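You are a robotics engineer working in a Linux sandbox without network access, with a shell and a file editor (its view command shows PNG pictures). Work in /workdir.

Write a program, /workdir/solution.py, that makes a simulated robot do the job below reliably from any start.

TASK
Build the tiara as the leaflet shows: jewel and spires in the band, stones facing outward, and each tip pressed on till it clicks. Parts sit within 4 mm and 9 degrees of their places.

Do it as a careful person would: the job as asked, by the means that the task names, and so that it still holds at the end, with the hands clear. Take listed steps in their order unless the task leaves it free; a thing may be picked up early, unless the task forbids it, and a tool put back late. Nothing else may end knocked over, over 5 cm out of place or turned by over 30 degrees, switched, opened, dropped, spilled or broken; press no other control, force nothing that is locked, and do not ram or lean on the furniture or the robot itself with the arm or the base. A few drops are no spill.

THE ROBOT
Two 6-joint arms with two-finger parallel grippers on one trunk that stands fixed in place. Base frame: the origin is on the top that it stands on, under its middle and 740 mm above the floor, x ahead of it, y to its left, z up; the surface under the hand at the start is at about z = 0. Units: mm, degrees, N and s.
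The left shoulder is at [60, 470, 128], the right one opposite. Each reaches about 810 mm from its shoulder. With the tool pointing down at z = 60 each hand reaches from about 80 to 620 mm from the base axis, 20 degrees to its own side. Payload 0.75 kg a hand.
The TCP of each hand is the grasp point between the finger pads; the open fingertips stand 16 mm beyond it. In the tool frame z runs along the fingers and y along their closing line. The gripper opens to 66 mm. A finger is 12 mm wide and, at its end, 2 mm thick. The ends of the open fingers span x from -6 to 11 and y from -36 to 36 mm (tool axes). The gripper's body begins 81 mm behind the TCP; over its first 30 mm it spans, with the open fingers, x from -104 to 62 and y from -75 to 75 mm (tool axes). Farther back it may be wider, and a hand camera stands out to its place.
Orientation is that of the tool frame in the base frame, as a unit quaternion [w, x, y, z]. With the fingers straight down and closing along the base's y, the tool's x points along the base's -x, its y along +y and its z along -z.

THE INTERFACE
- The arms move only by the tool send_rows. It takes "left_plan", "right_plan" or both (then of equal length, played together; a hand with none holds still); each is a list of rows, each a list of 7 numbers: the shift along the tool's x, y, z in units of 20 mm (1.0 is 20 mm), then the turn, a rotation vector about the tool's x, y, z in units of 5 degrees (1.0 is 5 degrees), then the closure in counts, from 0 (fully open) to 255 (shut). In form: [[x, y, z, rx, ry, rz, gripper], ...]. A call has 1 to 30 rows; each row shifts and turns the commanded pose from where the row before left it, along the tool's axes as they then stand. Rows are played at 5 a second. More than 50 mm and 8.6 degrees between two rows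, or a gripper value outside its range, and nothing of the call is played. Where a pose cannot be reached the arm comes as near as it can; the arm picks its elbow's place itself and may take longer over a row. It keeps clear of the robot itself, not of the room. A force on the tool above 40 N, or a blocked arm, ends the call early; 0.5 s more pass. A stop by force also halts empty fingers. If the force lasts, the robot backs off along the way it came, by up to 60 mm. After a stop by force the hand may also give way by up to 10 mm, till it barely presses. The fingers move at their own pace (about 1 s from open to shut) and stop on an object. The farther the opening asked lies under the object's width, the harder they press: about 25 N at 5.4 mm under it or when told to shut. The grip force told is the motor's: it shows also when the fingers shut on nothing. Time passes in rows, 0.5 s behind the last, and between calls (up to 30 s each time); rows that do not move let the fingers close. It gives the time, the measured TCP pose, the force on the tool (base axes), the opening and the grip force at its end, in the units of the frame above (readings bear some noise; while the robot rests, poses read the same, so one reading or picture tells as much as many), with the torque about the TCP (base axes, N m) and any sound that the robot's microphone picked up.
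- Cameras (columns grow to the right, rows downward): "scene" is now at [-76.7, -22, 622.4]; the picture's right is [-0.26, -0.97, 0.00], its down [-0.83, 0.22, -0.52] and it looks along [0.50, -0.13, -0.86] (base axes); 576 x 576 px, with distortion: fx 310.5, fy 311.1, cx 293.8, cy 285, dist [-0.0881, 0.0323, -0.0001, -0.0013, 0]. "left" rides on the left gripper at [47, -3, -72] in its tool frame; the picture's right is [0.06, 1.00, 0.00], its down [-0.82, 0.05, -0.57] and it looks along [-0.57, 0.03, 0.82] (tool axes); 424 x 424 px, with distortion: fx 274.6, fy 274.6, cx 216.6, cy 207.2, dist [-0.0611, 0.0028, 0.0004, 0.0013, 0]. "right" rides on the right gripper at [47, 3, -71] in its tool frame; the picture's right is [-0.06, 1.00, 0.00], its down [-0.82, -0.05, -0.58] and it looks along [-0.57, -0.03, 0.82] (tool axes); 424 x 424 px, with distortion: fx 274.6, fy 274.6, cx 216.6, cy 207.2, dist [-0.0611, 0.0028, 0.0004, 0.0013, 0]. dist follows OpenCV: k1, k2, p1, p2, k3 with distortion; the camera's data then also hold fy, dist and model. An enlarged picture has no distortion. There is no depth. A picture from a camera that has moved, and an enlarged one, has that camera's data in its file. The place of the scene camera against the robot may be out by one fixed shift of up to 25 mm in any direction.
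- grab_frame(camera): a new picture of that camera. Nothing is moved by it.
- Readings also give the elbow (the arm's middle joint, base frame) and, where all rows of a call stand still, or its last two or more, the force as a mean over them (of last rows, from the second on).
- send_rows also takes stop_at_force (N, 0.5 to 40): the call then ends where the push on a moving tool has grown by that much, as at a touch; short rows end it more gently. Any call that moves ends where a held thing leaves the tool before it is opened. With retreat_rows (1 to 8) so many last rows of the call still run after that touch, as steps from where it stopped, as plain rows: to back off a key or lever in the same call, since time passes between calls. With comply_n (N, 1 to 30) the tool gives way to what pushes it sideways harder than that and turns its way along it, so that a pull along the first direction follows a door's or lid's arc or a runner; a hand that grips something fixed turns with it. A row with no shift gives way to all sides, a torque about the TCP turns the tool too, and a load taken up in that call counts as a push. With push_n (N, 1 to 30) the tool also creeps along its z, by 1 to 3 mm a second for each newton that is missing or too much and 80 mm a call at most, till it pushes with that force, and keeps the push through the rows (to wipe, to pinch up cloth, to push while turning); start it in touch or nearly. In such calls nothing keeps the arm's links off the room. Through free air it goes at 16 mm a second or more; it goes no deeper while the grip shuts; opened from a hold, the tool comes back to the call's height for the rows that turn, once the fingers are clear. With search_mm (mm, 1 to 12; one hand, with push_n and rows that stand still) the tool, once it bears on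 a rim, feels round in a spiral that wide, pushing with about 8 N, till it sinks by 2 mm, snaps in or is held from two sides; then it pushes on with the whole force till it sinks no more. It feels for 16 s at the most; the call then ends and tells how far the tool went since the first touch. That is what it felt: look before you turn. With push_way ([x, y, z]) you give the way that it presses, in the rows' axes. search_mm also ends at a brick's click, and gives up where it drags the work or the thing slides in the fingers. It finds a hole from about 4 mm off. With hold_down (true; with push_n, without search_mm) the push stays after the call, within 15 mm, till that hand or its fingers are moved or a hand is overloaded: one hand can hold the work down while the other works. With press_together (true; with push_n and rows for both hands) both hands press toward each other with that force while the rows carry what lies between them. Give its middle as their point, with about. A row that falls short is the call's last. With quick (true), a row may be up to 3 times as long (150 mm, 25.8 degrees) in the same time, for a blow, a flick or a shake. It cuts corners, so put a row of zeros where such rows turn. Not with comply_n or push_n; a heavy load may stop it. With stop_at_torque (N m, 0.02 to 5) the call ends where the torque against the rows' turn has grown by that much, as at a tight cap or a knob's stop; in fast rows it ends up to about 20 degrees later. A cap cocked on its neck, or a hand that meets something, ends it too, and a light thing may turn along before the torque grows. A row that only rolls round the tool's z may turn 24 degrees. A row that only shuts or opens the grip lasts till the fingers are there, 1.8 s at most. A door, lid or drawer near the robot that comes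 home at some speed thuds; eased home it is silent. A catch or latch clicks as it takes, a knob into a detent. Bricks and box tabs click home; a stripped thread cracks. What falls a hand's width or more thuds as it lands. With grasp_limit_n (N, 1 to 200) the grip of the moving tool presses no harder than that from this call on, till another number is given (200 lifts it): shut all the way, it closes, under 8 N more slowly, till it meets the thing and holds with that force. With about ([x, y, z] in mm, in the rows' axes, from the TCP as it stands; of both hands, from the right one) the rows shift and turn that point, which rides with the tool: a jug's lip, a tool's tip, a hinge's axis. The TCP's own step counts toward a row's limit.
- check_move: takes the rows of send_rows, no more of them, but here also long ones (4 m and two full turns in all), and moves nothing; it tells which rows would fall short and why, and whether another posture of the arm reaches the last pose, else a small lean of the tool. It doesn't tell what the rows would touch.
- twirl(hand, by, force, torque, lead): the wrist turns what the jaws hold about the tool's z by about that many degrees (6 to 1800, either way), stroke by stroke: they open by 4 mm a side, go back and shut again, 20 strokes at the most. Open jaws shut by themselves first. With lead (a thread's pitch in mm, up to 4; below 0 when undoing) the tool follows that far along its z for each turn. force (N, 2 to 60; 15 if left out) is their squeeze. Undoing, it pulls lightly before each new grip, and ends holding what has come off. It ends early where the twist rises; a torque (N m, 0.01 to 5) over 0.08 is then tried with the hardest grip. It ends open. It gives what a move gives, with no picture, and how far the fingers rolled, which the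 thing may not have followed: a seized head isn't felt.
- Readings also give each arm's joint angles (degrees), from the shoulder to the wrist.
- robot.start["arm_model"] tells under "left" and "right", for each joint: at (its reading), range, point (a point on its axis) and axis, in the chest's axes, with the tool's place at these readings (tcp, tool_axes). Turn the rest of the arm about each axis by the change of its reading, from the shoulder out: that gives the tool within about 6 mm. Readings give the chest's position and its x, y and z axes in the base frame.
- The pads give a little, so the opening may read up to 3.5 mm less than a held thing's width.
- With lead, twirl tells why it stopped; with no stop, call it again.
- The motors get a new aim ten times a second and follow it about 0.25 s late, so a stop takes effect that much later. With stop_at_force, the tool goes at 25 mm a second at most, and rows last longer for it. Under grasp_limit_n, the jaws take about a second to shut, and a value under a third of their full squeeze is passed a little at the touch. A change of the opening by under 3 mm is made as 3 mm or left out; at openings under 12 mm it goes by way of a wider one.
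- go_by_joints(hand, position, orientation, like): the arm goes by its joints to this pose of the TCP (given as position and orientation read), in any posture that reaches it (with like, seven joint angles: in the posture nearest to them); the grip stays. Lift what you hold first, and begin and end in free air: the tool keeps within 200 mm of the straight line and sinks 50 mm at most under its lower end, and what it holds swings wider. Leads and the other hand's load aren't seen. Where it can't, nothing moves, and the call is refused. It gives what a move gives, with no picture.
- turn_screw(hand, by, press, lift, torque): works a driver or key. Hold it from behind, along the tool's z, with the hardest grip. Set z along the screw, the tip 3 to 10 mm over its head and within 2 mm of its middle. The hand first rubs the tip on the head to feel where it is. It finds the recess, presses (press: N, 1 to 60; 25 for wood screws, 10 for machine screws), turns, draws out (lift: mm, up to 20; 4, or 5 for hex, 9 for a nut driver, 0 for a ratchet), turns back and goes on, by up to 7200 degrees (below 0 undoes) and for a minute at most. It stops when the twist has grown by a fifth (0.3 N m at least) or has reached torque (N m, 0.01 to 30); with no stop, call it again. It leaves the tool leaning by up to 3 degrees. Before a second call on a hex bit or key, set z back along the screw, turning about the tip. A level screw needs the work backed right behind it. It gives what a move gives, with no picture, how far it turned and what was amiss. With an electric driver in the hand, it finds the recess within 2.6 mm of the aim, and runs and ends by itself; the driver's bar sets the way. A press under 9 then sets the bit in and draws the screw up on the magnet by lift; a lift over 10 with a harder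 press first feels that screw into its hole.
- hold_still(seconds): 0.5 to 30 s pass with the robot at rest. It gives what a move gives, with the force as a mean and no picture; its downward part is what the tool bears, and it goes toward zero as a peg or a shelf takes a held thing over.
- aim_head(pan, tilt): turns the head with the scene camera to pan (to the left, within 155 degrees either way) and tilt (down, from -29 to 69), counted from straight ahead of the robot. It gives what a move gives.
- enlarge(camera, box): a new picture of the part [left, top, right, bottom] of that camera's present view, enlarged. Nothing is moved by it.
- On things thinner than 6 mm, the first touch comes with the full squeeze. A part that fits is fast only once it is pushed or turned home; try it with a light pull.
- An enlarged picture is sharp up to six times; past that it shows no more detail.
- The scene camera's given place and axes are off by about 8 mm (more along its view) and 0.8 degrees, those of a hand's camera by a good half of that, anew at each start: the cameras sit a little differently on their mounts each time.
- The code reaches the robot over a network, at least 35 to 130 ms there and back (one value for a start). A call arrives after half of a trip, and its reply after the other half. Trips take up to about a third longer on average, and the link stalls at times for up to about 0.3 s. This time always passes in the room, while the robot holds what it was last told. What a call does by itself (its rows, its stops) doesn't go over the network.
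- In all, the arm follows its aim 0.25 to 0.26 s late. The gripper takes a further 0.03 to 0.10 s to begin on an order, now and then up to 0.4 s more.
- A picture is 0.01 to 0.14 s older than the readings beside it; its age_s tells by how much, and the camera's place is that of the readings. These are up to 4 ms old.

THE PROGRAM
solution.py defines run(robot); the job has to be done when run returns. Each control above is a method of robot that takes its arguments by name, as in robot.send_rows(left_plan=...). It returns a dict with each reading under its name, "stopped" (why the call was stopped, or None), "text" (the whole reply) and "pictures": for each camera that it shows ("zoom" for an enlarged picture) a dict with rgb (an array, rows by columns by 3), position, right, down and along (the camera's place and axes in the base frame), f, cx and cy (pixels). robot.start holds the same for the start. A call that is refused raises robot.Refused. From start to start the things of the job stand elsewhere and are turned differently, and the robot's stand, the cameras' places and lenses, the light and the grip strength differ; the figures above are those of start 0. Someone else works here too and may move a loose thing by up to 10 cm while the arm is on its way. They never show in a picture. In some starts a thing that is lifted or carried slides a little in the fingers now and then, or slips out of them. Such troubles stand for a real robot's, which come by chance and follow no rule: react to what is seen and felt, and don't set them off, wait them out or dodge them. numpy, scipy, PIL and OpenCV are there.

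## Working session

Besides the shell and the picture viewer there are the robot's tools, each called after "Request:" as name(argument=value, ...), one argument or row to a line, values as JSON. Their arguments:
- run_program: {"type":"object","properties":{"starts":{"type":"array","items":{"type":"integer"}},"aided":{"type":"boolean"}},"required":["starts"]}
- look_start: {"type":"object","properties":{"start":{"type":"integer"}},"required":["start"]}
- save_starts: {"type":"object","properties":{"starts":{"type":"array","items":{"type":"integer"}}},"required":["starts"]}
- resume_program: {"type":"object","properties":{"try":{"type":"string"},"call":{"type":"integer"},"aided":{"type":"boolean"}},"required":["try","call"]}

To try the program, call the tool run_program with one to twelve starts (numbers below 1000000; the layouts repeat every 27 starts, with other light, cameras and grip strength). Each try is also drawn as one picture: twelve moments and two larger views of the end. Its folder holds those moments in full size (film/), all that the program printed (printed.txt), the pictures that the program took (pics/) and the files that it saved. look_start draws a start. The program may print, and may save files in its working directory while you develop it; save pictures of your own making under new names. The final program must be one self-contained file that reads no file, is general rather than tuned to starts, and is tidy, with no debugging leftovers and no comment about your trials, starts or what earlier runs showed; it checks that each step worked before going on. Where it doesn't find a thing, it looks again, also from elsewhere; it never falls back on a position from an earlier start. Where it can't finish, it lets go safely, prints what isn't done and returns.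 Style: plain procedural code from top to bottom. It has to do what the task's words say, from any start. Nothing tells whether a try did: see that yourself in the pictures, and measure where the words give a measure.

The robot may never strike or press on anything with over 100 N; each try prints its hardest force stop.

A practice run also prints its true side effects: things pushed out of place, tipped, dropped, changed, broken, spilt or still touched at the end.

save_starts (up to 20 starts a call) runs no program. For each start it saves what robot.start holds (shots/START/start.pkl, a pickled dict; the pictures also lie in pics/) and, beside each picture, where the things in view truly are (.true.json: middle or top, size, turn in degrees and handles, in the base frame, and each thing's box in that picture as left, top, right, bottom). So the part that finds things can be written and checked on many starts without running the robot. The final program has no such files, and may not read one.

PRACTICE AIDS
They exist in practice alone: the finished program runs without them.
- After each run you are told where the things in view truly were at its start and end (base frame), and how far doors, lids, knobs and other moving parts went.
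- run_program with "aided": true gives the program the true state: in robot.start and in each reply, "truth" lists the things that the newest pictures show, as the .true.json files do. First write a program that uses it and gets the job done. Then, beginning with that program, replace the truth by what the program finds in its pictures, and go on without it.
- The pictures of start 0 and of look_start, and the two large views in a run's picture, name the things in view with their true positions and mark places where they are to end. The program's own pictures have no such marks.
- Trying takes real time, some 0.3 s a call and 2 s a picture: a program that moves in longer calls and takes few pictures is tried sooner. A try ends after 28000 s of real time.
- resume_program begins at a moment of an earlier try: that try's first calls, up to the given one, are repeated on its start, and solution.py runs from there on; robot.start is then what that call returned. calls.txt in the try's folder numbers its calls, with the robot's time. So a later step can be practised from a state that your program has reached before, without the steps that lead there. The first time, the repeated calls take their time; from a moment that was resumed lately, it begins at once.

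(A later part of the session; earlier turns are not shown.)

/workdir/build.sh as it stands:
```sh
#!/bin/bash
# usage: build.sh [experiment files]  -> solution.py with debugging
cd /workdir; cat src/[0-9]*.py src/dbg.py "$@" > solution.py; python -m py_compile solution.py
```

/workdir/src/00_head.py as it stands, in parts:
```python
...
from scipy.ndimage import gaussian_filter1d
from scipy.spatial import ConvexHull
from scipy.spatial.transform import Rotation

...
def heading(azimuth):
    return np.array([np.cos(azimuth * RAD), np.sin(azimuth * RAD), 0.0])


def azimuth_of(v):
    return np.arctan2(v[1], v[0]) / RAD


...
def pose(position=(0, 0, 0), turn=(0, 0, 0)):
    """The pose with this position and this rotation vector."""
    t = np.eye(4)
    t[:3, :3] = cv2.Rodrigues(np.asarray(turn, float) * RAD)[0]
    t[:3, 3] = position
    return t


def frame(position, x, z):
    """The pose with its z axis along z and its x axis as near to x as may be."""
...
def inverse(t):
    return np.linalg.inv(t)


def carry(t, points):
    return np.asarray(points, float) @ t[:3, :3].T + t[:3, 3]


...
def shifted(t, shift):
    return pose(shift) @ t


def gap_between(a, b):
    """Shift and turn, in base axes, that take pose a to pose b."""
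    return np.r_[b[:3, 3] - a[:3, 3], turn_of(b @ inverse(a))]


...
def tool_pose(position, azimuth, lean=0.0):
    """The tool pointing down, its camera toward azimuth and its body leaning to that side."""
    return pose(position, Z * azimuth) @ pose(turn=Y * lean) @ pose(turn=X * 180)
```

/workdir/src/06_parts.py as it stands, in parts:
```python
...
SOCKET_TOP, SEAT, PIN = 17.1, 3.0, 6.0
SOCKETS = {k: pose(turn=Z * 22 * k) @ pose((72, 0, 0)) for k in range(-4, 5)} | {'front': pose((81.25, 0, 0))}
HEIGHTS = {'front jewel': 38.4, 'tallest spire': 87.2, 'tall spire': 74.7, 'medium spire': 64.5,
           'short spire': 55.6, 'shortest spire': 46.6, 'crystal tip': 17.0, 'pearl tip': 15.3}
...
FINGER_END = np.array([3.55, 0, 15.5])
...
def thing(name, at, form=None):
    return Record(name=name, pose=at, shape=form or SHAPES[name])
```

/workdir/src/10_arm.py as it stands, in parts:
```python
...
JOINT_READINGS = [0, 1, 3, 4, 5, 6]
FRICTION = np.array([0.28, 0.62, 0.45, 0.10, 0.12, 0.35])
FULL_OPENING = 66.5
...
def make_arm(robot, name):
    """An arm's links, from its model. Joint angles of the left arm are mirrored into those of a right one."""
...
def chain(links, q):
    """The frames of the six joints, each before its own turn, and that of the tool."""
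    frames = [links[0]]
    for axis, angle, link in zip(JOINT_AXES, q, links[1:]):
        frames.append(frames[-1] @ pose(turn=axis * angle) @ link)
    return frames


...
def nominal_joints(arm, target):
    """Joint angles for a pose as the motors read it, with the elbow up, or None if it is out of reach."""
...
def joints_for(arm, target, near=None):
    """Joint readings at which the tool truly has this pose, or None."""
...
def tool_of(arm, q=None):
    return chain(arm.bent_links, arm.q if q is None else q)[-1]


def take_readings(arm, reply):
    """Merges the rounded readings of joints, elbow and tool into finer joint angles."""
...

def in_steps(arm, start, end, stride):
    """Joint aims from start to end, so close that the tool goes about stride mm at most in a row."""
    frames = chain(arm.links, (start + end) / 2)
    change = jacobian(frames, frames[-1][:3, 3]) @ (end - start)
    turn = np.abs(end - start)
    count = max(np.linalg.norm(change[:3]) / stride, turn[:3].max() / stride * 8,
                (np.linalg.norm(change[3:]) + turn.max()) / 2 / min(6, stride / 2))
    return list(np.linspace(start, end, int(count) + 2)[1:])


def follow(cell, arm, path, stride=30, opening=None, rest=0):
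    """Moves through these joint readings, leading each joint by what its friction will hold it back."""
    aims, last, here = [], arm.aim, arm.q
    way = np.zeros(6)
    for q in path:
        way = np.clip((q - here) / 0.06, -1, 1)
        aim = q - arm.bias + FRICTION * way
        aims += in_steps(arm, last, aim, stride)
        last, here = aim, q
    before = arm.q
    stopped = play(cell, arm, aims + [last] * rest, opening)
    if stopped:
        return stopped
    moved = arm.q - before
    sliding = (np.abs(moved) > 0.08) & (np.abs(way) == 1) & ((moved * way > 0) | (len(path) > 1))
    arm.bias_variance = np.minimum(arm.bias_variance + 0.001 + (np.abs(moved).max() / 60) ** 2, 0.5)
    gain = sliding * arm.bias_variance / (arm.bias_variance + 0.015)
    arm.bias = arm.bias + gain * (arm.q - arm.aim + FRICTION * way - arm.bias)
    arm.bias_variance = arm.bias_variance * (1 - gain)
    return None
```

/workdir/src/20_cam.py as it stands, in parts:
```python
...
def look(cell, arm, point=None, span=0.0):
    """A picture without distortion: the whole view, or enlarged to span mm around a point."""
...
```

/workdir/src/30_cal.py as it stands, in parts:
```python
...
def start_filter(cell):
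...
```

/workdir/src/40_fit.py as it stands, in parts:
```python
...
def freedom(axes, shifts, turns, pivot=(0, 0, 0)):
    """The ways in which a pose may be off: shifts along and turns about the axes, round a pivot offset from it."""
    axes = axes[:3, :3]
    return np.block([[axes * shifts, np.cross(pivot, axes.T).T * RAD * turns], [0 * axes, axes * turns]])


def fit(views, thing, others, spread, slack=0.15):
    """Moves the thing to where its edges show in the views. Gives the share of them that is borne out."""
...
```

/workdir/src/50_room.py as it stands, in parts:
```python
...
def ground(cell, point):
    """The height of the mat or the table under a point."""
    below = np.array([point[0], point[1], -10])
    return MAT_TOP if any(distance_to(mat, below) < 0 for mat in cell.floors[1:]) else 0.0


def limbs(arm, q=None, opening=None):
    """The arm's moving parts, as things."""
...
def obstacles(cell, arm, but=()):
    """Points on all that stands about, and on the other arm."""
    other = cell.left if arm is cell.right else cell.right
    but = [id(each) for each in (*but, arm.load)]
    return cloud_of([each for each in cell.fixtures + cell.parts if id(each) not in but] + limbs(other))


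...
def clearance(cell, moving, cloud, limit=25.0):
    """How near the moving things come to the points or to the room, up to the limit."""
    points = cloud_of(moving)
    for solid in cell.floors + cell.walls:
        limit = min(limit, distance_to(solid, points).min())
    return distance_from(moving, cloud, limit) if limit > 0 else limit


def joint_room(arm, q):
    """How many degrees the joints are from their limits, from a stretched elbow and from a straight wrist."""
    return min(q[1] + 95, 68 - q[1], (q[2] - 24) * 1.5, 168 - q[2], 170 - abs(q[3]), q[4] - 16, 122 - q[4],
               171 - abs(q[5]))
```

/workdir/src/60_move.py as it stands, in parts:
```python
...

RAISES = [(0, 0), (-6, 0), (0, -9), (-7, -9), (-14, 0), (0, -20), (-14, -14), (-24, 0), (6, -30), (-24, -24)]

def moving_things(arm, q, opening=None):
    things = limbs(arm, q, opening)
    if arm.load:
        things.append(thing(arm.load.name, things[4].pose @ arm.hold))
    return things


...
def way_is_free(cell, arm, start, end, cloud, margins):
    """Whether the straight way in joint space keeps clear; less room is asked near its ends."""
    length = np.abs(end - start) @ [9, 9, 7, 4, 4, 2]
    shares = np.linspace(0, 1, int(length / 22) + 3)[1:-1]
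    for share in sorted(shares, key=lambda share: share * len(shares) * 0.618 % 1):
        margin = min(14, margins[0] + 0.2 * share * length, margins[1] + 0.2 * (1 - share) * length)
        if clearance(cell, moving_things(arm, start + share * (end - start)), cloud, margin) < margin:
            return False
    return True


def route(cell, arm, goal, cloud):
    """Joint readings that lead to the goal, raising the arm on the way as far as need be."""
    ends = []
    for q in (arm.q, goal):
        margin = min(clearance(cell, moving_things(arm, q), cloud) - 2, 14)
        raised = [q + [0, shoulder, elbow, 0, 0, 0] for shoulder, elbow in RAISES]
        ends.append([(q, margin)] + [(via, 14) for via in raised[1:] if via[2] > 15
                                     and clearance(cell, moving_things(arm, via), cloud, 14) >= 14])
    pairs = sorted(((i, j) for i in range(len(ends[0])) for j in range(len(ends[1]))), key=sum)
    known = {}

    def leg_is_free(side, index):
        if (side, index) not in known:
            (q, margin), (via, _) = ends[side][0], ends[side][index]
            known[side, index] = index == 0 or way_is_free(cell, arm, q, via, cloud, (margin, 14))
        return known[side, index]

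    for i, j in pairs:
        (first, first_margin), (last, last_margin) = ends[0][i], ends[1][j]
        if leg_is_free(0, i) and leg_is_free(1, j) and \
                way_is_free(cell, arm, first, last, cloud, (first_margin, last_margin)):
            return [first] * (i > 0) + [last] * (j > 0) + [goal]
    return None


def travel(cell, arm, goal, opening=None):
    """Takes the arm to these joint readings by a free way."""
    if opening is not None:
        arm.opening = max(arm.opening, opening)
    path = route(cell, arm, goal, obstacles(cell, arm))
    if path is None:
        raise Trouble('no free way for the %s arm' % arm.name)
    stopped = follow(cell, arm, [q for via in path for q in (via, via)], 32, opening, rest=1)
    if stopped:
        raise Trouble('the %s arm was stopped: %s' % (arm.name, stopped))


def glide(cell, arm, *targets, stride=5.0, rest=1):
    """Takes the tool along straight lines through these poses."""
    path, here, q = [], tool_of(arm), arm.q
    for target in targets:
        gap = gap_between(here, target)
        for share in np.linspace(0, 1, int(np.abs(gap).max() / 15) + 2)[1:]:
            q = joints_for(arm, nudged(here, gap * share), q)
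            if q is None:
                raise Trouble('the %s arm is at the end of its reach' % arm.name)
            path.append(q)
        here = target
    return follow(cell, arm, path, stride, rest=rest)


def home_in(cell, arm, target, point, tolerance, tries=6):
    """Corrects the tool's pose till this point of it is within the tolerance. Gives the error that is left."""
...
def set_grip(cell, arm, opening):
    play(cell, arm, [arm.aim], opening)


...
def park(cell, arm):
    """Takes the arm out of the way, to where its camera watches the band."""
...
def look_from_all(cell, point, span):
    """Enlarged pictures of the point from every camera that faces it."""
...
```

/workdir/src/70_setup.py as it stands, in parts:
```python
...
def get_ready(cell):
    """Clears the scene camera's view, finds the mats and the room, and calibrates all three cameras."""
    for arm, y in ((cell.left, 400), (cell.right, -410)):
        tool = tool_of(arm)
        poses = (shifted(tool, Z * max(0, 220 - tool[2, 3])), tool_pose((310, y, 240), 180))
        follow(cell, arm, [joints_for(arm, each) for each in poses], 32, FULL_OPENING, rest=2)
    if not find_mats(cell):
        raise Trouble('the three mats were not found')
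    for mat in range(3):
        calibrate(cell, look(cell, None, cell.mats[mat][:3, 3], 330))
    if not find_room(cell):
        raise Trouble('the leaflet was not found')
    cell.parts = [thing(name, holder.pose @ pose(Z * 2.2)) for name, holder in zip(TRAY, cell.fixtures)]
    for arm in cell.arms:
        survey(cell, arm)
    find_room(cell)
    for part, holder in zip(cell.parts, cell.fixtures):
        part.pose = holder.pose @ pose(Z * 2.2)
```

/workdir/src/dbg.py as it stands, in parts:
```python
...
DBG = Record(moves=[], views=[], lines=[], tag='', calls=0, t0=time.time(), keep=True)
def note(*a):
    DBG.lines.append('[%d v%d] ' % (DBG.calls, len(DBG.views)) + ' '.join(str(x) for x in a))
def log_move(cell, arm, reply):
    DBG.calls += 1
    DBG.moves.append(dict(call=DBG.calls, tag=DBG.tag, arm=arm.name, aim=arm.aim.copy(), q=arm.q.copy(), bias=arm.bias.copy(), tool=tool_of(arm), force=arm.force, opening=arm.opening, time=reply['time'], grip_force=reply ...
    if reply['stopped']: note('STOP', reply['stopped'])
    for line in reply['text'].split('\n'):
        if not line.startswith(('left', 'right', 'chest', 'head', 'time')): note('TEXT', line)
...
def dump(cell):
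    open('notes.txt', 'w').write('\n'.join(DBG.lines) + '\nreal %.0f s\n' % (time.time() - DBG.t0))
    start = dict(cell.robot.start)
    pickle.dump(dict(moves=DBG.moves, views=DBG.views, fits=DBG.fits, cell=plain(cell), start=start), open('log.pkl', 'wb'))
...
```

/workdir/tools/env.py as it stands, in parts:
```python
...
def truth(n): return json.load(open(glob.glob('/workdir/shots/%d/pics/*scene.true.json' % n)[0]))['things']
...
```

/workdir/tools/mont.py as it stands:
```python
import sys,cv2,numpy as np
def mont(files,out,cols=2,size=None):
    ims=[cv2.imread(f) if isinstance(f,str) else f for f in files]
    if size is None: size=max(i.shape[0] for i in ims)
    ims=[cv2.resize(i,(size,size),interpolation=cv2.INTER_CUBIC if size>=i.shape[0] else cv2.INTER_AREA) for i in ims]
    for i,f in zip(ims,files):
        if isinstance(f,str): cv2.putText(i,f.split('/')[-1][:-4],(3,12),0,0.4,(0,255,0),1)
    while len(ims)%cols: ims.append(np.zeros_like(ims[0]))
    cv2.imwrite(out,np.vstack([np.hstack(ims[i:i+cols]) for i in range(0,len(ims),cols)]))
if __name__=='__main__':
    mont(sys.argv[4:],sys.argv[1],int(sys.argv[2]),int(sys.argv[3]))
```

View /workdir/start0/pics/000_scene.png

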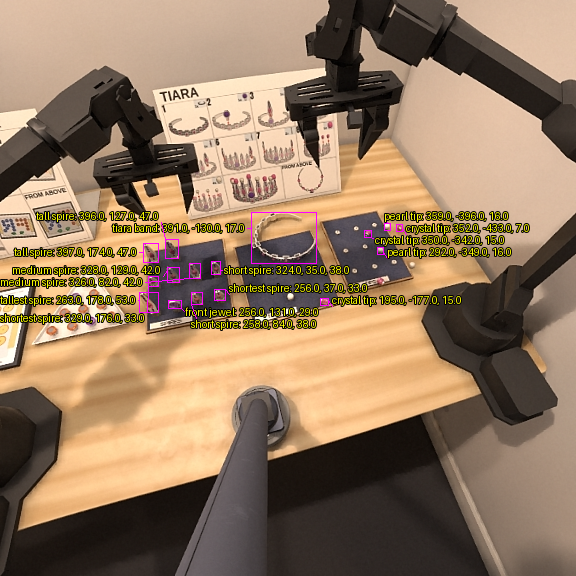

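```bash
cd /workdir; export OMP_NUM_THREADS=1; python - <<'E'
exec(open('tools/env.py').read())
for t in truth(17): print(t)
print()
for n in range(27):
    print(n, [(t['name'][:7], [round(x) for x in (t.get('middle') or t.get('top'))], t.get('turn'), t.get('tilt')) for t in truth(n) if 'tip' in t['name'] and 'mat' not in t['name']][:5])
E
cat runs/010_start17/notes.txt | cut -c1-220 | tail -90
```

```text
{'name': 'tiara band', 'centre': [319.0, -165.0, 17.0], 'size': [154.0, 150.0, 17.0], 'yaw': -90.0, 'tilt': 0, 'foot_top_z': [8.0, 25.0], 'box': [273, 226, 328, 273]}
{'name': 'front jewel', 'centre': [286.0, 74.0, 29.0], 'size': [25.0, 9.0, 38.0], 'yaw': -91.0, 'tilt': 2, 'foot_top_z': [10.0, 49.0], 'box': [213, 275, 223, 282]}
{'name': 'shortest spire', 'centre': [287.0, -20.0, 33.0], 'size': [21.0, 4.0, 46.0], 'yaw': -91.0, 'tilt': 0, 'foot_top_z': [10.0, 57.0], 'box': [249, 264, 257, 273]}
{'name': 'short spire', 'centre': [355.0, -21.0, 38.0], 'size': [21.0, 4.0, 56.0], 'yaw': -91.0, 'tilt': 0, 'foot_top_z': [10.0, 66.0], 'box': [244, 242, 251, 253]}
{'name': 'medium spire', 'centre': [357.0, 73.0, 42.0], 'size': [21.0, 4.0, 64.0], 'yaw': -91.0, 'tilt': 0, 'foot_top_z': [10.0, 75.0], 'box': [209, 249, 217, 262]}
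{'name': 'tall spire', 'centre': [425.0, 71.0, 47.0], 'size': [21.0, 4.0, 75.0], 'yaw': -91.0, 'tilt': 0, 'foot_top_z': [10.0, 85.0], 'box': [204, 227, 214, 243]}
{'name': 'tallest spire', 'centre': [292.0, 121.0, 53.0], 'size': [21.0, 4.0, 87.0], 'yaw': -91.0, 'tilt': 2, 'foot_top_z': [10.0, 97.0], 'box': [190, 270, 204, 287]}
{'name': 'tall spire', 'centre': [426.0, 118.0, 47.0], 'size': [21.0, 4.0, 75.0], 'yaw': -91.0, 'tilt': 0, 'foot_top_z': [10.0, 85.0], 'box': [187, 231, 198, 246]}
{'name': 'medium spire', 'centre': [356.0, 26.0, 42.0], 'size': [21.0, 4.0, 64.0], 'yaw': -91.0, 'tilt': 0, 'foot_top_z': [10.0, 75.0], 'box': [226, 244, 234, 257]}
{'name': 'short spire', 'centre': [288.0, 27.0, 38.0], 'size': [21.0, 4.0, 56.0], 'yaw': -91.0, 'tilt': 0, 'foot_top_z': [10.0, 66.0], 'box': [231, 268, 239, 277]}
{'name': 'shortest spire', 'centre': [358.0, 120.0, 33.0], 'size': [21.0, 4.0, 46.0], 'yaw': -91.0, 'tilt': 0, 'foot_top_z': [10.0, 57.0], 'box': [193, 257, 201, 266]}
{'name': 'crystal tip', 'centre': [427.0, -273.0, 9.0], 'size': [14.0, 14.0, 17.0], 'yaw': 66.0, 'tilt': 149, 'foot_top_z': [-3.0, 20.0]}
{'name': 'pearl tip', 'centre': [199.0, -480.0, 8.0], 'size': [14.0, 14.0, 15.0], 'yaw': 107.0, 'tilt': 0, 'foot_top_z': [0.0, 15.0], 'box': [414, 253, 420, 258]}
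{'name': 'crystal tip', 'centre': [439.0, -492.0, 7.0], 'size': [14.0, 14.0, 17.0], 'yaw': -146.0, 'tilt': 90, 'foot_top_z': [0.0, 14.0], 'box': [380, 195, 386, 200]}
{'name': 'pearl tip', 'centre': [397.0, -444.0, 16.0], 'size': [14.0, 14.0, 15.0], 'yaw': 67.0, 'tilt': 0, 'foot_top_z': [8.0, 23.0]}
{'name': 'crystal tip', 'centre': [474.0, -168.0, 7.0], 'size': [14.0, 14.0, 17.0], 'yaw': 45.0, 'tilt': 90, 'foot_top_z': [0.0, 14.0], 'box': [283, 210, 289, 215]}

[3 v1] cal None 179 235 rms 0.15 surprise 0.2 True
[4 v2] cal None 621 695 rms 0.06 surprise 30.6 True
[5 v3] cal None 905 913 rms 0.06 surprise 9.8 True
[6 v4] cal None 608 627 rms 0.08 surprise 7.6 True
[7 v5] room leaflet x 520 slope -0.02 y -356..62 wall -644 0.00
[9 v6] cal left 152 169 rms 0.08 surprise 3.0 True
[12 v7] cal left 291 323 rms 0.11 surprise 5.6 True
[14 v8] cal left 245 287 rms 0.21 surprise 2.1 True
[16 v9] cal left 402 437 rms 0.24 surprise 1.7 True
[18 v11] fit 0 fingers views [9, 10] n [164, 176] score 0.69 moved [ 0.    0.29 -0.59  0.22  0.27  0.14] slack 0.00
[20 v12] cal left 258 343 rms 0.20 surprise 2.9 True
[22 v13] cal left 545 624 rms 0.21 surprise 3.9 True
[24 v14] cal right 401 427 rms 0.12 surprise 3.0 True
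[26 v15] cal right 350 373 rms 0.13 surprise 1.3 True
[28 v16] cal right 384 396 rms 0.10 surprise 5.6 True
[31 v17] cal right 443 451 rms 0.11 surprise 2.7 True
[33 v19] fit 1 fingers views [17, 18] n [186, 175] score 0.68 moved [-0.37 -1.   -1.43  0.12 -0.    0.08] slack 0.01
[35 v20] cal right 351 372 rms 0.11 surprise 3.0 True
[37 v21] cal right 321 341 rms 0.14 surprise 1.8 True
[39 v22] cal right 674 719 rms 0.15 surprise 5.5 True
[40 v23] room leaflet x 532 slope -0.01 y -346..70 wall -631 -0.00
[43 v26] fit 2 band views [23, 24, 25] n [537, 568, 575] score 0.49 moved [ 0.24 -0.08  0.17  0.01  0.01 -0.05] slack 0.36
[43 v26] ==== front jewel right 3.904864101999749 tool z [ 0.   -0.42 -0.91]
[47 v29] fit 3 front jewel views [26, 27, 28] n [151, 233, 13] score 0.50 moved [-0.19 -0.18  0.07 -0.42 -2.21  0.02] slack 0.19
[56 v29] home_in 6 [ -6.82  -1.7  -19.16]
[56 v29] at grasp err [ 6.54  1.18 19.03  1.95 -0.88 -0.59] F [ -2.9 -13.6  27. ] w 16.2 0.2
[58 v30] shut err [ 1.92  2.04 18.87  1.55 -1.    0.09] F [ -4.8 -13.6  25.4] w 0.0 23.5
[61 v33] fit 4 front jewel views [30, 31, 32] n [142, 147, 0] score 0.30 moved [-0.65  0.18  0.03 -1.1   5.84 -0.54] slack 0.18
[62 v33] lifted err [ 1.4  -0.64 -5.71 -0.34  0.29 -0.21] F [-0.8 -4.3 10.2] w 0.0 23.8
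[67 v36] fit 5 band views [33, 34, 35] n [525, 578, 353] score 0.60 moved [-0.21 -0.    0.02  0.    0.   -0.02] slack 0.47
[67 v36] fit 6 front jewel views [33, 34, 35] n [329, 247, 273] score 0.12 moved [-0.71 -1.13 -1.04 -2.71  2.52  1.04] slack 0.00
[67 v36] hold vs plan [  5.01   4.48 -19.61   5.48  -9.32   0.62]
[73 v36] home_in 5 [0.04 0.16 0.01]
[76 v39] fit 7 band views [36, 37, 38] n [528, 546, 343] score 0.61 moved [-0.   -0.02  0.02  0.01  0.01 -0.  ] slack 0.33
[76 v39] fit 8 front jewel views [36, 37, 38] n [310, 243, 251] score 0.10 moved [-1.6  -1.28 -1.7  -0.53  2.68  1.76] slack 0.00
[76 v39] hold vs plan [  6.81   5.94 -20.9    5.91 -12.08   2.27]
[83 v39] home_in 6 [ 1.11  0.64 -0.39]
[84 v39] down 10 err [ 0.09 -0.72 -0.66  0.01  0.11  0.19] F [-0.9  2.1  4.2] w 0.0 23.5
[85 v39] down 6 err [-0.31 -0.17 -0.76  0.03 -0.15  0.08] F [ 2.1 -0.1  3.6] w 0.0 23.6
[86 v39] down 3 err [ 1.13 -1.79 -1.03 -0.5  -0.26 -0.06] F [ 0.1 -1.8  1.6] w 0.0 23.6
[87 v39] down 1 err [-0.5  -1.58 -2.02 -0.49  0.25 -0.07] F [-1.4 -0.7  2. ] w 0.0 23.5
[88 v39] down 0 err [-0.25 -0.16 -0.12 -0.2  -0.07  0.09] F [ 0.1 -0.2 -3.5] w 0.0 23.2
[89 v39] down -1 err [ 1.21  1.1   0.24  0.35 -0.13 -0.17] F [-0.1  1.5  4.5] w 0.0 23.6
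[90 v39] down -2 err [-0.81  1.85  0.93  0.23 -0.07  0.15] F [1.6 5.4 0.5] w 0.0 23.6
[91 v39] down -3 err [ 0.55 -0.27  0.05 -0.16 -0.35  0.35] F [-0.7 -1.4  1.1] w 0.0 23.7
[92 v39] back err [ 0.37 -0.35  2.62  0.06 -0.2   0.02] F [-1.  -0.9 -6.2] w 0.0 23.5
[93 v39] open err [ 0.77  0.09  3.35  0.13 -0.22  0.03] F [ 0.3 -1.  -5.7] w 11.2 0.1
[98 v42] fit 9 band views [39, 40, 41] n [538, 400, 339] score 0.59 moved [-0.06 -0.    0.01  0.01  0.01  0.  ] slack 0.35
[98 v42] fit 10 front jewel views [39, 40, 41] n [233, 210, 241] score 0.08 moved [-0.04 -0.08  0.32 -0.69  0.66  1.76] slack 0.01
[98 v42] seated [ 0.04  0.08  3.32  0.69 -0.66  1.76]
[98 v42] ==== tallest spire right 4.0 tool z [ 0.   -0.42 -0.91]
[102 v45] fit 11 tallest spire views [42, 43, 44] n [427, 426, 184] score 0.63 moved [ 0.29  2.06 -0.08  0.03  2.39 -3.06] slack 0.53
[106 v45] home_in 1 [ 0.29 -0.05  0.17]
[106 v45] at grasp err [-0.33  0.04 -0.17  0.02 -0.03 -0.45] F [-0.8 -1.2 -4.9] w 15.8 0.1
[108 v46] shut err [-0.03  1.16  1.58  0.49 -0.09 -0.54] F [ 8.7 18.   0.2] w 2.9 32.6
[111 v49] fit 12 tallest spire views [46, 47, 48] n [389, 370, 106] score 0.68 moved [-0.07  0.49  0.23 -0.22  0.17 -0.1 ] slack 0.10
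[112 v49] lifted err [-1.64 -0.11 -1.4  -0.14  0.25 -0.13] F [-3.3 -4.2 -1. ] w 2.9 33.0
[117 v52] fit 13 band views [49, 50, 51] n [572, 445, 443] score 0.58 moved [0.12 0.25 0.04 0.   0.01 0.03] slack 0.38
[117 v52] fit 14 tallest spire views [49, 50, 51] n [407, 283, 375] score 0.64 moved [ 0.34  0.61 -0.4   0.46 -0.07 -0.22] slack 0.02
[117 v52] hold vs plan [-0.29  0.82 -1.79  0.29 -0.14  0.19]
[123 v52] home_in 5 [-0.46  0.18  0.48]
[126 v55] fit 15 band views [52, 53, 54] n [453, 384, 414] score 0.59 moved [-0.01 -0.05  0.01  0.    0.01  0.  ] slack 0.29
[126 v55] fit 16 tallest spire views [52, 53, 54] n [419, 283, 313] score 0.65 moved [-0.25 -0.05  0.23  0.05 -0.04 -0.05] slack 0.02
[126 v55] hold vs plan [-0.04  0.87 -1.56  0.25 -0.1   0.14]
[127 v55] home_in 0 [ 0.08  0.23 -0.23]
[128 v55] down 10 err [ 0.78  0.41  0.99  0.03 -0.01 -0.14] F [ 1.7 -0.3  3.3] w 2.9 33.2
[129 v55] down 6 err [ 0.54  1.7   4.09  0.49 -0.06 -0.03] F [-0.2 -0.5 10.4] w 2.9 33.2
[130 v55] down 3 err [ 0.01  1.06 -1.04 -0.05 -0.26  0.28] F [1.5 1.2 3.8] w 2.9 33.1
[131 v55] down 1 err [-0.27  0.79  0.   -0.19 -0.08  0.29] F [1.  2.2 0.1] w 2.9 33.0
[132 v55] down 0 err [ 0.02  0.68  0.62 -0.15 -0.18  0.2 ] F [4.  5.7 0. ] w 2.9 33.0
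[133 v55] down -1 err [ 0.34  0.42  1.4   0.11 -0.06 -0.25] F [-1.4 -1.2  8.5] w 2.9 32.9
[134 v55] down -2 err [ 0.32  0.51  2.42  0.16 -0.04 -0.22] F [-1.4 -2.1  9.3] w 2.9 33.2
[135 v55] down -3 err [ 0.53  0.62  3.42  0.2  -0.11 -0.25] F [-1.2 -0.8 13.2] w 2.9 32.6
[136 v55] back err [ 0.18  0.81  0.23  0.19 -0.04 -0.01] F [-0.9 -0.1  1.5] w 2.9 32.9
[137 v55] open err [ 0.5   0.04 -0.19 -0.06 -0.27  0.22] F [-0.7 -0.6  1.5] w 10.8 0.1
[142 v58] fit 17 band views [55, 56, 57] n [538, 458, 413] score 0.57 moved [-0.08 -0.63  0.02 -0.    0.01  0.38] slack 0.30
[142 v58] fit 18 tallest spire views [55, 56, 57] n [404, 406, 339] score 0.62 moved [ 0.3   0.22  0.47 -0.1   0.03 -0.11] slack 0.03
[142 v58] seated [-0.3  -0.22  3.47  0.1  -0.03 -0.11]
[142 v58] ==== tall spire right 3.6666666666666665 tool z [ 0.   -0.57 -0.82]
[146 v61] fit 19 tall spire views [58, 59, 60] n [362, 262, 285] score 0.59 moved [-0.85  0.6  -0.07  0.26  0.01  0.4 ] slack 0.38
[152 v61] home_in 3 [ 0.25 -0.56 -0.35]
[152 v61] at grasp err [-0.24  0.52  0.33  0.18  0.02  0.04] F [ 3.5  5.9 -2.5] w 15.8 0.0
[154 v62] shut err [ 0.53  0.11  1.64 -0.01  0.04 -0.28] F [-0.6 -0.2 -1.5] w 2.9 33.2
[157 v65] fit 20 tall spire views [62, 63, 64] n [320, 308, 249] score 0.61 moved [ 0.19  0.09  0.03  0.37  0.54 -0.15] slack 0.16
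[158 v65] lifted err [ 0.7  -0.05 -3.46 -0.42  0.42 -0.35] F [ 0.8 -0.4 -6. ] w 2.9 33.0
real 138 sTraceback (most recent call last):
  File "<stdin>", line 5, in <module>
TypeError: 'NoneType' object is not iterable
```

```bash
cd /workdir; cat e6.py | head -40; cat runs/011_start17/notes.txt | cut -c1-200 | tail -30; cat runs/010_start17/printed.txt | tail -20; ls runs/010_start17
```

```text
def run(robot):
    cell = Record(robot=robot, parts=[])
    cell.left, cell.right = cell.arms = [make_arm(robot, 'left'), make_arm(robot, 'right')]
    start_filter(cell)
    try: body(cell)
    finally: dump(cell)
def body(cell):
    R = cell.right
    for name, T0 in (('flat', tool_pose((300, -150, 220), -100, 40)), ('vert', tool_pose((300, -220, 220), -100, 0))):
        for mode in ('one', 'five', 'rest', 'force', 'joints', 'tiny'):
            DBG.tag = 'go'; play(cell, R, in_steps(R, R.aim, nominal_joints(R, shifted(T0, Z * 30)), 30)); play(cell, R, in_steps(R, R.aim, nominal_joints(R, T0), 5) + [nominal_joints(R, T0)] * 3)
            DBG.tag = name + ' ' + mode
            for i in range(1, 15):
                T = shifted(T0, -Z * i * (0.2 if mode == 'tiny' else 1.5)); q = nominal_joints(R, T)
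                if mode in ('one', 'tiny'): play(cell, R, [q])
                if mode == 'five': play(cell, R, list(np.linspace(R.aim, q, 6)[1:]))
                if mode == 'rest': play(cell, R, [q] * 5)
                if mode == 'force': play(cell, R, [q], stop_at_force=30)
                if mode == 'joints':
                    reply = cell.robot.go_by_joints(hand='right', position=T[:3, 3].tolist(), orientation=np.roll(Rotation.from_matrix(T[:3, :3]).as_quat(), 1).tolist())
                    take_readings(R, reply); R.aim = q; log_move(cell, R, reply)

real 91 s
Traceback (most recent call last):
  File "solution.py", line 1051, in run
    try: body(cell)
         ~~~~^^^^^^
  File "solution.py", line 1098, in body
    travel(cell, arm, joints_for(arm, shifted(hover, Z * 8) @ inverse(arm.hold)))
    ~~~~~~^^^^^^^^^^^^^^^^^^^^^^^^^^^^^^^^^^^^^^^^^^^^^^^^^^^^^^^^^^^^^^^^^^^^^^^
  File "solution.py", line 883, in travel
    raise Trouble('no free way for the %s arm' % arm.name)
<run_path>.Trouble: no free way for the right arm
calls.txt
film
film.png
log.pkl
notes.txt
pics
printed.txt
solution.py
```

```bash
cd /workdir; python - <<'E'
import re
p='src/00_head.py'; s=open(p).read()
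s=s.replace("from scipy.spatial import ConvexHull\n","from scipy.sparse.csgraph import dijkstra\nfrom scipy.spatial import ConvexHull\n")
open(p,'w').write(s)

p='src/10_arm.py'; s=open(p).read()
s=s.replace("FRICTION = np.array([0.28, 0.62, 0.45, 0.10, 0.12, 0.35])","FRICTION = np.array([0.28, 0.62, 0.45, 0.10, 0.06, 0.35])")
s=s.replace('''def in_steps(''','''def align_aim(cell, arm):
    """Gives the motors the pose that they are believed to aim at, since rows only add to their aim."""
    target = chain(arm.links, arm.aim)[-1]
    orientation = np.roll(Rotation.from_matrix(target[:3, :3]).as_quat(), 1)
    reply = cell.robot.go_by_joints(hand=arm.name, position=target[:3, 3].tolist(), orientation=orientation.tolist())
    take_readings(arm, reply)
    log_move(cell, arm, reply)  #DBG


def in_steps(''')
s=s.replace("def follow(cell, arm, path, stride=30, opening=None, rest=0):","def follow(cell, arm, path, stride=30, opening=None, rest=0, free=True):")
s=s.replace('''    if stopped:
        return stopped
    moved''','''    if stopped or not free:
        return stopped
    moved''')
open(p,'w').write(s)

p='src/60_move.py'; s=open(p).read()
a=s.index('def route('); b=s.index('def travel(')
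s=s[:a]+'''def route(cell, arm, goal, cloud):
    """Joint readings that lead to the goal, raising the arm on the way as far as need be."""
    nodes = [arm.q, goal]
    margins = [min(clearance(cell, moving_things(arm, q), cloud) - 2, 14) for q in nodes]
    if way_is_free(cell, arm, *nodes, cloud, margins):
        return [goal]
    lifted = [joints_for(arm, shifted(tool_of(arm, q), Z * rise), q) for q in nodes for rise in (0, 35, 75, 125)]
    for via in [q + [0, shoulder, elbow, 0, 0, 0] for q in lifted if q is not None for shoulder, elbow in RAISES]:
        margin = clearance(cell, moving_things(arm, via), cloud, 14)
        if joint_room(arm, via) > -8 and margin > 6:
            nodes.append(via)
            margins.append(margin)
    lengths = np.abs(np.array(nodes)[:, None] - nodes) @ JOINT_LEVERS + 40
    checked = set()
    while True:
        following = dijkstra(lengths, indices=1, return_predecessors=True)[1]
        if following[0] < 0:
            return None
        path = [0]
        while path[-1] != 1:
            i, j = path[-1], following[path[-1]]
            if (i, j) not in checked and not way_is_free(cell, arm, nodes[i], nodes[j], cloud, (margins[i], margins[j])):
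                lengths[i, j] = lengths[j, i] = 0
                break
            checked.add((i, j))
            path.append(j)
        else:
            return [nodes[i] for i in path[1:]]


'''+s[b:]
s=s.replace("RAISES = [(0, 0), (-6, 0), (0, -9), (-7, -9), (-14, 0), (0, -20), (-14, -14), (-24, 0), (6, -30), (-24, -24)]","RAISES = [(0, 0), (-7, -9), (-16, 0), (0, -20), (-24, -24)]\nJOINT_LEVERS = np.array([9, 9, 7, 4, 4, 2])")
s=s.replace("length = np.abs(end - start) @ [9, 9, 7, 4, 4, 2]","length = np.abs(end - start) @ JOINT_LEVERS")
s=s.replace("def glide(cell, arm, *targets, stride=5.0, rest=1):","def glide(cell, arm, *targets, stride=5.0, rest=1, free=True):")
s=s.replace("return follow(cell, arm, path, stride, rest=rest)","return follow(cell, arm, path, stride, rest=rest, free=free)")
open(p,'w').write(s)

p='src/70_setup.py'; s=open(p).read()
s=s.replace("32, FULL_OPENING, rest=2)\n","32, FULL_OPENING, rest=2)\n        align_aim(cell, arm)\n")
open(p,'w').write(s)
E
cat > e7.py <<'E'
PAD = np.array([3.55, 0, 12.7])
def run(robot):
    cell = Record(robot=robot, parts=[])
    cell.left, cell.right = cell.arms = [make_arm(robot, 'left'), make_arm(robot, 'right')]
    start_filter(cell)
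    try: body(cell)
    finally: dump(cell)
def others(cell): return cell.parts + cell.fixtures
def state(tag, cell, arm, target=None):
    note(tag, 'err', gap_between(target, tool_of(arm)) if target is not None else tool_of(arm)[:3, 3], 'F', arm.force, 'w', arm.opening, cell.reply[arm.name + '_grip_force'], 'dq', arm.q - arm.aim)
def aim_views(views):
    for v in views: v.pose = v.pose @ pose((-v.slip[0], -v.slip[1], 0))
def score(cell, arm, T, cloud, w):
    qs = [nominal_joints(arm, shifted(T, Z * dz)) for dz in (0, 24)]
    if any(q is None for q in qs): return -1
    s = min(joint_room(arm, q) for q in qs) / 4
    if s < 0: return s
    q = joints_for(arm, T, qs[0])
    if q is None: return -1
    L = limbs(arm, q, w)
    return min(s, clearance(cell, L[:2], cloud, 4) + 2.5, clearance(cell, L[2:], cloud, 10) - 4)
def plan(cell, part, starts, goals, grasps, ow, arms=None):
    best = None
    for arm in arms or cell.arms:
        cloud = obstacles(cell, arm, [part])
        for G, bonus in grasps:
            a = max(((score(cell, arm, S @ G, cloud, ow[0]), i) for i, S in enumerate(starts)))
            if a[0] < 0.5: continue
            b = max(((score(cell, arm, S @ G, cloud, ow[1]), i) for i, S in enumerate(goals)))
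            s = min(a[0], b[0])
            if s > 0.5 and (best is None or s + bonus > best[0]): best = (s + bonus, arm, G, a[1], b[1])
    return best
def find_tip(cell, name, c, views):
    best = None
    for d in [Z] + [heading(a) for a in range(0, 360, 30)]:
        t = thing(name, frame(c - d * HEIGHTS[name] / 2, Z if d[2] < .9 else X, d))
        t.pose[2, 3] = ground(cell, c) + (0 if d[2] > .9 else 6.9)
        DBG.keep = False
        s = fit(views, t, others(cell), freedom(np.eye(4), (2, 2, .1), (.1, .1, 10 * (d[2] < .9)), d * 8), 0.3)
        DBG.keep = True
        if best is None or s > best[0]: best = (s, t)
    note('tip', name, best[0], best[1].pose[:3, 3], best[1].pose[:3, 2]); return best[1]
def spire(cell, band, k, part):
    name = part.name; DBG.tag = name
    g = HEIGHTS[part.name] - PIN - 13
    s, arm, G, _, _ = plan(cell, part, [part.pose], [band.pose @ SOCKETS[k] @ pose(Z * SEAT)], [(tool_pose(Z * g, 90 * side, lean) @ pose(-FINGER_END), -abs(lean - 25) / 30) for side in (1, -1) for lean in (-20, 0, 15, 25, 35, 45, 55)], (14, 9))
    note('====', name, arm.name, s, 'tool z', G[:3, 2])
    park(cell, cell.left if arm is cell.right else cell.right)
    T = part.pose @ G; up = HEIGHTS[name] + 12 - g
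    travel(cell, arm, joints_for(arm, shifted(T, Z * up)), 24)
    mid = carry(part.pose, Z * HEIGHTS[name] * 0.55)
    fit(look_from_all(cell, mid, HEIGHTS[name]), part, others(cell), freedom(part.pose, (.8, .8, .1), (1.5, 1.5, 1), Z * 7), 0.2)
    T = part.pose @ G
    set_grip(cell, arm, 16); glide(cell, arm, T); home_in(cell, arm, T, FINGER_END, 0.7, 3); state('at grasp', cell, arm, T)
    set_grip(cell, arm, 0); state('shut', cell, arm, T)
    arm.load, arm.hold = part, inverse(tool_of(arm)) @ part.pose
    glide(cell, arm, shifted(T, Z * 26), stride=4, free=False); state('lifted', cell, arm, shifted(T, Z * 26))
    seat = band.pose @ SOCKETS[k] @ pose(Z * SEAT); hover = shifted(seat, Z * (SOCKET_TOP - SEAT + 9))
    travel(cell, arm, joints_for(arm, shifted(hover, Z * 8) @ inverse(arm.hold)))
    glide(cell, arm, hover @ inverse(arm.hold))
    part.pose = tool_of(arm) @ arm.hold
    views = look_from_all(cell, carry(part.pose, Z * 8), 60)
    fit(views, band, others(cell), freedom(band.pose, (.5, .5, .1), (.05, .05, .3)), 0.3); aim_views(views)
    fit(views, part, others(cell), freedom(part.pose, (.8, .8, .8), (2, 2, 2), part.pose[:3, :3] @ Z * g), 0.04)
    arm.hold = inverse(tool_of(arm)) @ part.pose; note('hold vs plan', gap_between(np.eye(4), G @ arm.hold))
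    seat = band.pose @ SOCKETS[k] @ pose(Z * SEAT); low = shifted(seat, Z * (SOCKET_TOP - SEAT + 1.8)) @ inverse(arm.hold)
    glide(cell, arm, low); home_in(cell, arm, low, arm.hold[:3, 3], 0.45)
    for dz in (9, 4, -1.5):
        T = shifted(seat, Z * dz) @ inverse(arm.hold); glide(cell, arm, T, stride=2, free=False); state('down %d' % dz, cell, arm, T)
    set_grip(cell, arm, 11); arm.load = None; state('open', cell, arm, seat @ inverse(arm.hold))
    glide(cell, arm, shifted(tool_of(arm), Z * up), free=False); part.pose = seat
def tip(cell, name, c, sp, mode):
    DBG.tag = name; c = np.array(c, float); R = cell.right
    park(cell, cell.left); park(cell, R)
    t = find_tip(cell, name, c, look_from_all(cell, c, 60)); cell.parts.append(t)
    lying = t.pose[2, 2] < 0.5; g = 10 if name == 'crystal tip' else 8
    spin = [pose(turn=Z * a) for a in range(0, 360, 15)]
    seat = sp.pose @ pose(Z * (HEIGHTS[sp.name] - PIN))
    grasps = [(tool_pose(Z * g, az, sg * lean) @ pose(-PAD), sg * .5 - abs(lean - (50 if lying else 25)) / 15) for az, sg in ((0, 1), (180, -1)) for lean in ((42, 50, 57) if lying else (0, 15, 25, 35))]
    starts = [t.pose] if lying else [t.pose @ s for s in spin]
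    s, arm, G, i, j = plan(cell, t, starts, [seat @ s for s in spin], grasps, (24, 20), [R]); t.pose = starts[i]
    note('====', name, s, 'tool z', G[:3, 2], 'x', G[:3, 0], j)
    T = t.pose @ G
    travel(cell, arm, joints_for(arm, shifted(T, Z * 30)), 30)
    views = look_from_all(cell, carry(t.pose, Z * 8), 40)
    fit(views, t, others(cell), freedom(np.eye(4), (1.5, 1.5, .1), (.1, .1, 5 * lying), t.pose[:3, 2] * 8), 0.3)
    T = t.pose @ G
    set_grip(cell, arm, 24); glide(cell, arm, shifted(T, Z * 12)); home_in(cell, arm, shifted(T, Z * 12), PAD, 1, 3)
    glide(cell, arm, T, stride=3, free=False); state('at grasp', cell, arm, T); look(cell, arm, carry(T, PAD), 40)
    set_grip(cell, arm, 0); state('shut', cell, arm, T); look(cell, arm, carry(T, PAD), 40)
    arm.load, arm.hold = t, inverse(tool_of(arm)) @ t.pose; arm.hold[1, 3] = 0
    glide(cell, arm, shifted(T, Z * 26), stride=4, free=False); state('lifted', cell, arm, shifted(T, Z * 26))
    travel(cell, arm, joints_for(arm, shifted(seat @ spin[j], Z * 24) @ inverse(arm.hold)))
    glide(cell, arm, shifted(seat @ spin[j], Z * 13) @ inverse(arm.hold))
    for it in range(2):
        t.pose = tool_of(arm) @ arm.hold
        views = look_from_all(cell, carry(seat, Z * 3), 56)
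        fit(views, sp, others(cell), freedom(sp.pose, (.3, .3, .3), (1.2, 1.2, 1), Z * 7), 0.3); aim_views(views)
        fit(views, t, others(cell), freedom(tool_of(arm), (1, .3, 1), (2, 5, 2), t.pose[:3, 2] * g), 0.04)
        arm.hold = inverse(tool_of(arm)) @ t.pose; note('hold vs plan', gap_between(np.eye(4), G @ arm.hold))
        seat = sp.pose @ pose(Z * (HEIGHTS[sp.name] - PIN)); goal = frame(seat[:3, 3], t.pose[:3, 0], seat[:3, 2]) @ inverse(arm.hold)
        low = shifted(goal, Z * 8); glide(cell, arm, low); home_in(cell, arm, low, arm.hold[:3, 3], 0.5)
    look_from_all(cell, carry(seat, Z * 3), 40)
    for dz in (5, 2.5, 1, 0, -1, -2, -3.5, -5, -7, -9, -11, -13, -15, -17):
        T = shifted(goal, Z * dz); glide(cell, arm, T, stride=2, free=False); state('down %.1f' % dz, cell, arm, goal)
        if dz in (2.5, 0, -2, -5, -11): look(cell, arm, carry(seat, Z * 3), 40)
        if 'click' in cell.reply['text'] or (mode == 'tap' and dz <= -2): break
    look_from_all(cell, carry(seat, Z * 3), 40)
    glide(cell, arm, goal, free=False); state('back', cell, arm, goal)
    set_grip(cell, arm, 22); arm.load = None; t.pose = goal @ arm.hold
    glide(cell, arm, shifted(goal, Z * 26), free=False)
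    look_from_all(cell, carry(seat, Z * 3), 56)
    if mode == 'tap':
        set_grip(cell, arm, 0)
        top = carry(seat, Z * HEIGHTS[name]); G0 = tool_pose(top, azimuth_of(goal[:3, 0]), 0) @ pose(-FINGER_END)
        glide(cell, arm, shifted(G0, Z * 15)); glide(cell, arm, shifted(G0, Z * 6)); home_in(cell, arm, shifted(G0, Z * 6), FINGER_END, 0.5)
        for dz in (3, 1, 0, -1, -2, -3.5, -5, -7, -9, -11, -13, -15, -17):
            glide(cell, arm, shifted(G0, Z * dz), stride=2, free=False); state('tap %.1f' % dz, cell, arm, G0)
            if 'click' in cell.reply['text']: break
        glide(cell, arm, shifted(G0, Z * 20), free=False); set_grip(cell, arm, 30); look_from_all(cell, carry(seat, Z * 3), 56)
def body(cell):
    get_ready(cell); L, R = cell.arms
    band = thing('band', pose((335.4, -164.8, 8.2), Z * 180)); cell.parts.append(band)
    fit(look_from_all(cell, band.pose[:3, 3], 190), band, others(cell), freedom(band.pose, (2, 2, .2), (.05, .05, 1.5)), 0.3)
    P = cell.parts
    spire(cell, band, 0, P[0]); spire(cell, band, 1, P[8]); spire(cell, band, -1, P[9])
    tip(cell, 'pearl tip', (401.5, -444, 16), P[8], 'grip')
    tip(cell, 'pearl tip', (203.5, -480, 8), P[9], 'tap')
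    tip(cell, 'crystal tip', (443.5, -492, 7), P[0], 'grip')
    park(cell, L); park(cell, R)
E
./build.sh e7.py
```

```text
(no output)
```

Request:
run_program(
  starts=[17],
)

```text
start 17: the program crashed; ended at 124 s after 84 calls; force stops 0; side effects: ti spire is still touched; picture: runs/012_start17/film.png
truly, at the start (base frame, mm): tiara band middle [319.0, -165.0, 17.0], turned -90.0 degrees; front jewel middle [286.0, 74.0, 29.0], turned -91.0 degrees; shortest spire middle [287.0, -20.0, 33.0], turned -91.0 degrees; short spire middle [355.0, -21.0, 38.0], turned -91.0 degrees; medium spire middle [357.0, 73.0, 42.0], turned -91.0 degrees; tall spire middle [425.0, 71.0, 47.0], turned -91.0 degrees; tallest spire middle [292.0, 121.0, 53.0], turned -91.0 degrees; tall spire middle [426.0, 118.0, 47.0], turned -91.0 degrees; medium spire middle [356.0, 26.0, 42.0], turned -91.0 degrees; short spire middle [288.0, 27.0, 38.0], turned -91.0 degrees; shortest spire middle [358.0, 120.0, 33.0], turned -91.0 degrees; crystal tip middle [427.0, -273.0, 9.0], turned 66.0 degrees; pearl tip middle [199.0, -480.0, 8.0], turned 107.0 degrees; crystal tip middle [439.0, -492.0, 7.0], turned -146.0 degrees; pearl tip middle [397.0, -444.0, 16.0], turned 67.0 degrees; crystal tip middle [474.0, -168.0, 7.0], turned 45.0 degrees
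truly, at the end (base frame, mm): tiara band middle [319.0, -165.0, 17.0], turned -90.0 degrees; front jewel middle [284.0, 72.0, 29.0], turned -91.0 degrees; shortest spire middle [286.0, -22.0, 33.0], turned -91.0 degrees; short spire middle [354.0, -24.0, 38.0], turned -91.0 degrees; medium spire middle [356.0, 70.0, 42.0], turned -91.0 degrees; tall spire middle [424.0, 69.0, 47.0], turned -91.0 degrees; tallest spire middle [258.0, -165.0, 56.0], turned -89.0 degrees; tall spire middle [426.0, 117.0, 72.0], turned -91.0 degrees; medium spire middle [355.0, 23.0, 42.0], turned -91.0 degrees; short spire middle [287.0, 25.0, 38.0], turned -91.0 degrees; shortest spire middle [357.0, 117.0, 33.0], turned -91.0 degrees; pearl tip middle [199.0, -480.0, 8.0], turned 107.0 degrees; crystal tip middle [474.0, -168.0, 7.0], turned 45.0 degrees; pearl tip middle [189.0, -191.0, 8.0], turned 48.0 degrees; crystal tip middle [181.0, -391.0, 7.0], turned -60.0 degrees; pearl tip middle [251.0, -377.0, 16.0], turned 93.0 degrees
Traceback (most recent call last):
  File "solution.py", line 1069, in run
    try: body(cell)
         ~~~~^^^^^^
  File "solution.py", line 1189, in body
    spire(cell, band, 0, P[0]); spire(cell, band, 1, P[8]); spire(cell, band, -1, P[9])
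                                ~~~~~^^^^^^^^^^^^^^^^^^^^^
  File "solution.py", line 1122, in spire
    travel(cell, arm, joints_for(arm, shifted(hover, Z * 8) @ inverse(arm.hold)))
    ~~~~~~^^^^^^^^^^^^^^^^^^^^^^^^^^^^^^^^^^^^^^^^^^^^^^^^^^^^^^^^^^^^^^^^^^^^^^^
  File "solution.py", line 899, in travel
    raise Trouble('no free way for the %s arm' % arm.name)
<run_path>.Trouble: no free way for the right arm
```

```bash
cd /workdir; cat runs/012_start17/notes.txt | cut -c1-220 | tail -32
```

```text
[24 v13] cal left 517 595 rms 0.22 surprise 1.2 True
[26 v14] cal right 396 419 rms 0.13 surprise 3.0 True
[28 v15] cal right 340 363 rms 0.12 surprise 1.3 True
[30 v16] cal right 385 398 rms 0.09 surprise 3.8 True
[33 v17] cal right 425 437 rms 0.10 surprise 3.6 True
[35 v19] fit 1 fingers views [17, 18] n [186, 175] score 0.68 moved [-0.23 -0.92 -1.35  0.12 -0.01  0.02] slack 0.01
[37 v20] cal right 355 370 rms 0.10 surprise 4.7 True
[39 v21] cal right 319 337 rms 0.13 surprise 1.9 True
[41 v22] cal right 676 712 rms 0.13 surprise 6.0 True
[42 v23] room leaflet x 532 slope -0.01 y -346..70 wall -631 -0.00
[45 v26] fit 2 band views [23, 24, 25] n [537, 568, 575] score 0.50 moved [ 0.22  0.23  0.12  0.01  0.01 -0.02] slack 0.37
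[45 v26] ==== tallest spire right 5.583097096136914 tool z [ 0.   -0.42 -0.91]
[49 v29] fit 3 tallest spire views [26, 27, 28] n [427, 426, 164] score 0.62 moved [-0.55 -0.42 -0.04 -0.69  2.51 -2.9 ] slack 0.55
[54 v29] home_in 3 [0.01 0.16 2.29]
[54 v29] at grasp err [-0.02 -0.16 -2.29 -0.01 -0.01 -0.18] F [ 5.1 11.8 -1.8] w 16.2 0.1 dq [ 0.35  2.23  0.06 -0.46  0.19 -0.08]
[55 v29] shut err [-0.15 -0.34 -2.12 -0.04  0.1  -0.18] F [ 4.1  9.7 -0.4] w 2.9 32.6 dq [ 0.33  2.23  0.04 -0.38  0.29 -0.08]
[56 v29] lifted err [-0.47  0.8   2.17  0.17  0.19 -0.12] F [ -5.5 -12.1  -1.9] w 2.9 33.2 dq [ 0.07  1.15  0.   -0.07  0.77  0.09]
[61 v32] fit 4 band views [29, 30, 31] n [579, 468, 479] score 0.60 moved [-0.05 -0.07  0.01  0.02  0.02  0.04] slack 0.23
[61 v32] fit 5 tallest spire views [29, 30, 31] n [421, 194, 426] score 0.60 moved [ 0.02  0.9  -0.85  0.63  0.36 -0.52] slack 0.02
[61 v32] hold vs plan [-0.16 -1.26  1.27 -0.66 -0.26 -0.35]
[68 v32] home_in 6 [-0.55 -0.52  0.03]
[69 v32] down 9 err [ 0.15  0.17  0.33  0.1  -0.12 -0.09] F [1.  0.9 4.2] w 2.9 33.3 dq [ 0.17 -0.08  0.17 -0.51  0.2   0.89]
[70 v32] down 4 err [ 0.18  0.02  0.75  0.1  -0.08  0.14] F [0.6 1.3 3.6] w 2.9 32.4 dq [ 0.22 -0.09  0.08 -0.41  0.43  0.58]
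[71 v32] down -1 err [-0.09  0.38  1.25  0.12  0.05  0.27] F [1.2 0.3 7.6] w 2.9 32.7 dq [-0.21 -0.06 -0.05 -0.3   0.66  0.45]
[72 v32] open err [-0.16  0.3  -1.22  0.04 -0.32  0.36] F [1.8 1.1 2.7] w 10.8 0.1 dq [-0.03 -0.09  0.17 -0.6   0.21  0.55]
[73 v32] ==== tall spire right 3.6519693939477538 tool z [ 0.   -0.82 -0.57]
[77 v35] fit 6 tall spire views [32, 33, 34] n [362, 157, 294] score 0.58 moved [-1.51 -0.54 -0.09  0.31  0.1   0.71] slack 0.45
[82 v35] home_in 3 [0.15 0.01 2.89]
[82 v35] at grasp err [-0.1   0.   -2.88 -0.04  0.3  -0.03] F [ 7.6  8.4 -3.8] w 15.8 0.2 dq [-0.09  2.17  0.31 -0.43  0.17  0.41]
[83 v35] shut err [-0.2  -0.1  -2.82 -0.05  0.32 -0.04] F [13.7 14.6 -0.2] w 2.9 33.2 dq [-0.09  2.13  0.37 -0.42  0.16  0.41]
[84 v35] lifted err [ 0.46 -0.46 -3.87 -0.1   0.28 -0.13] F [ 1.3  2.3 -5.9] w 2.9 32.9 dq [-0.01  2.16  1.19 -0.41  0.02 -0.04]
real 84 s
```

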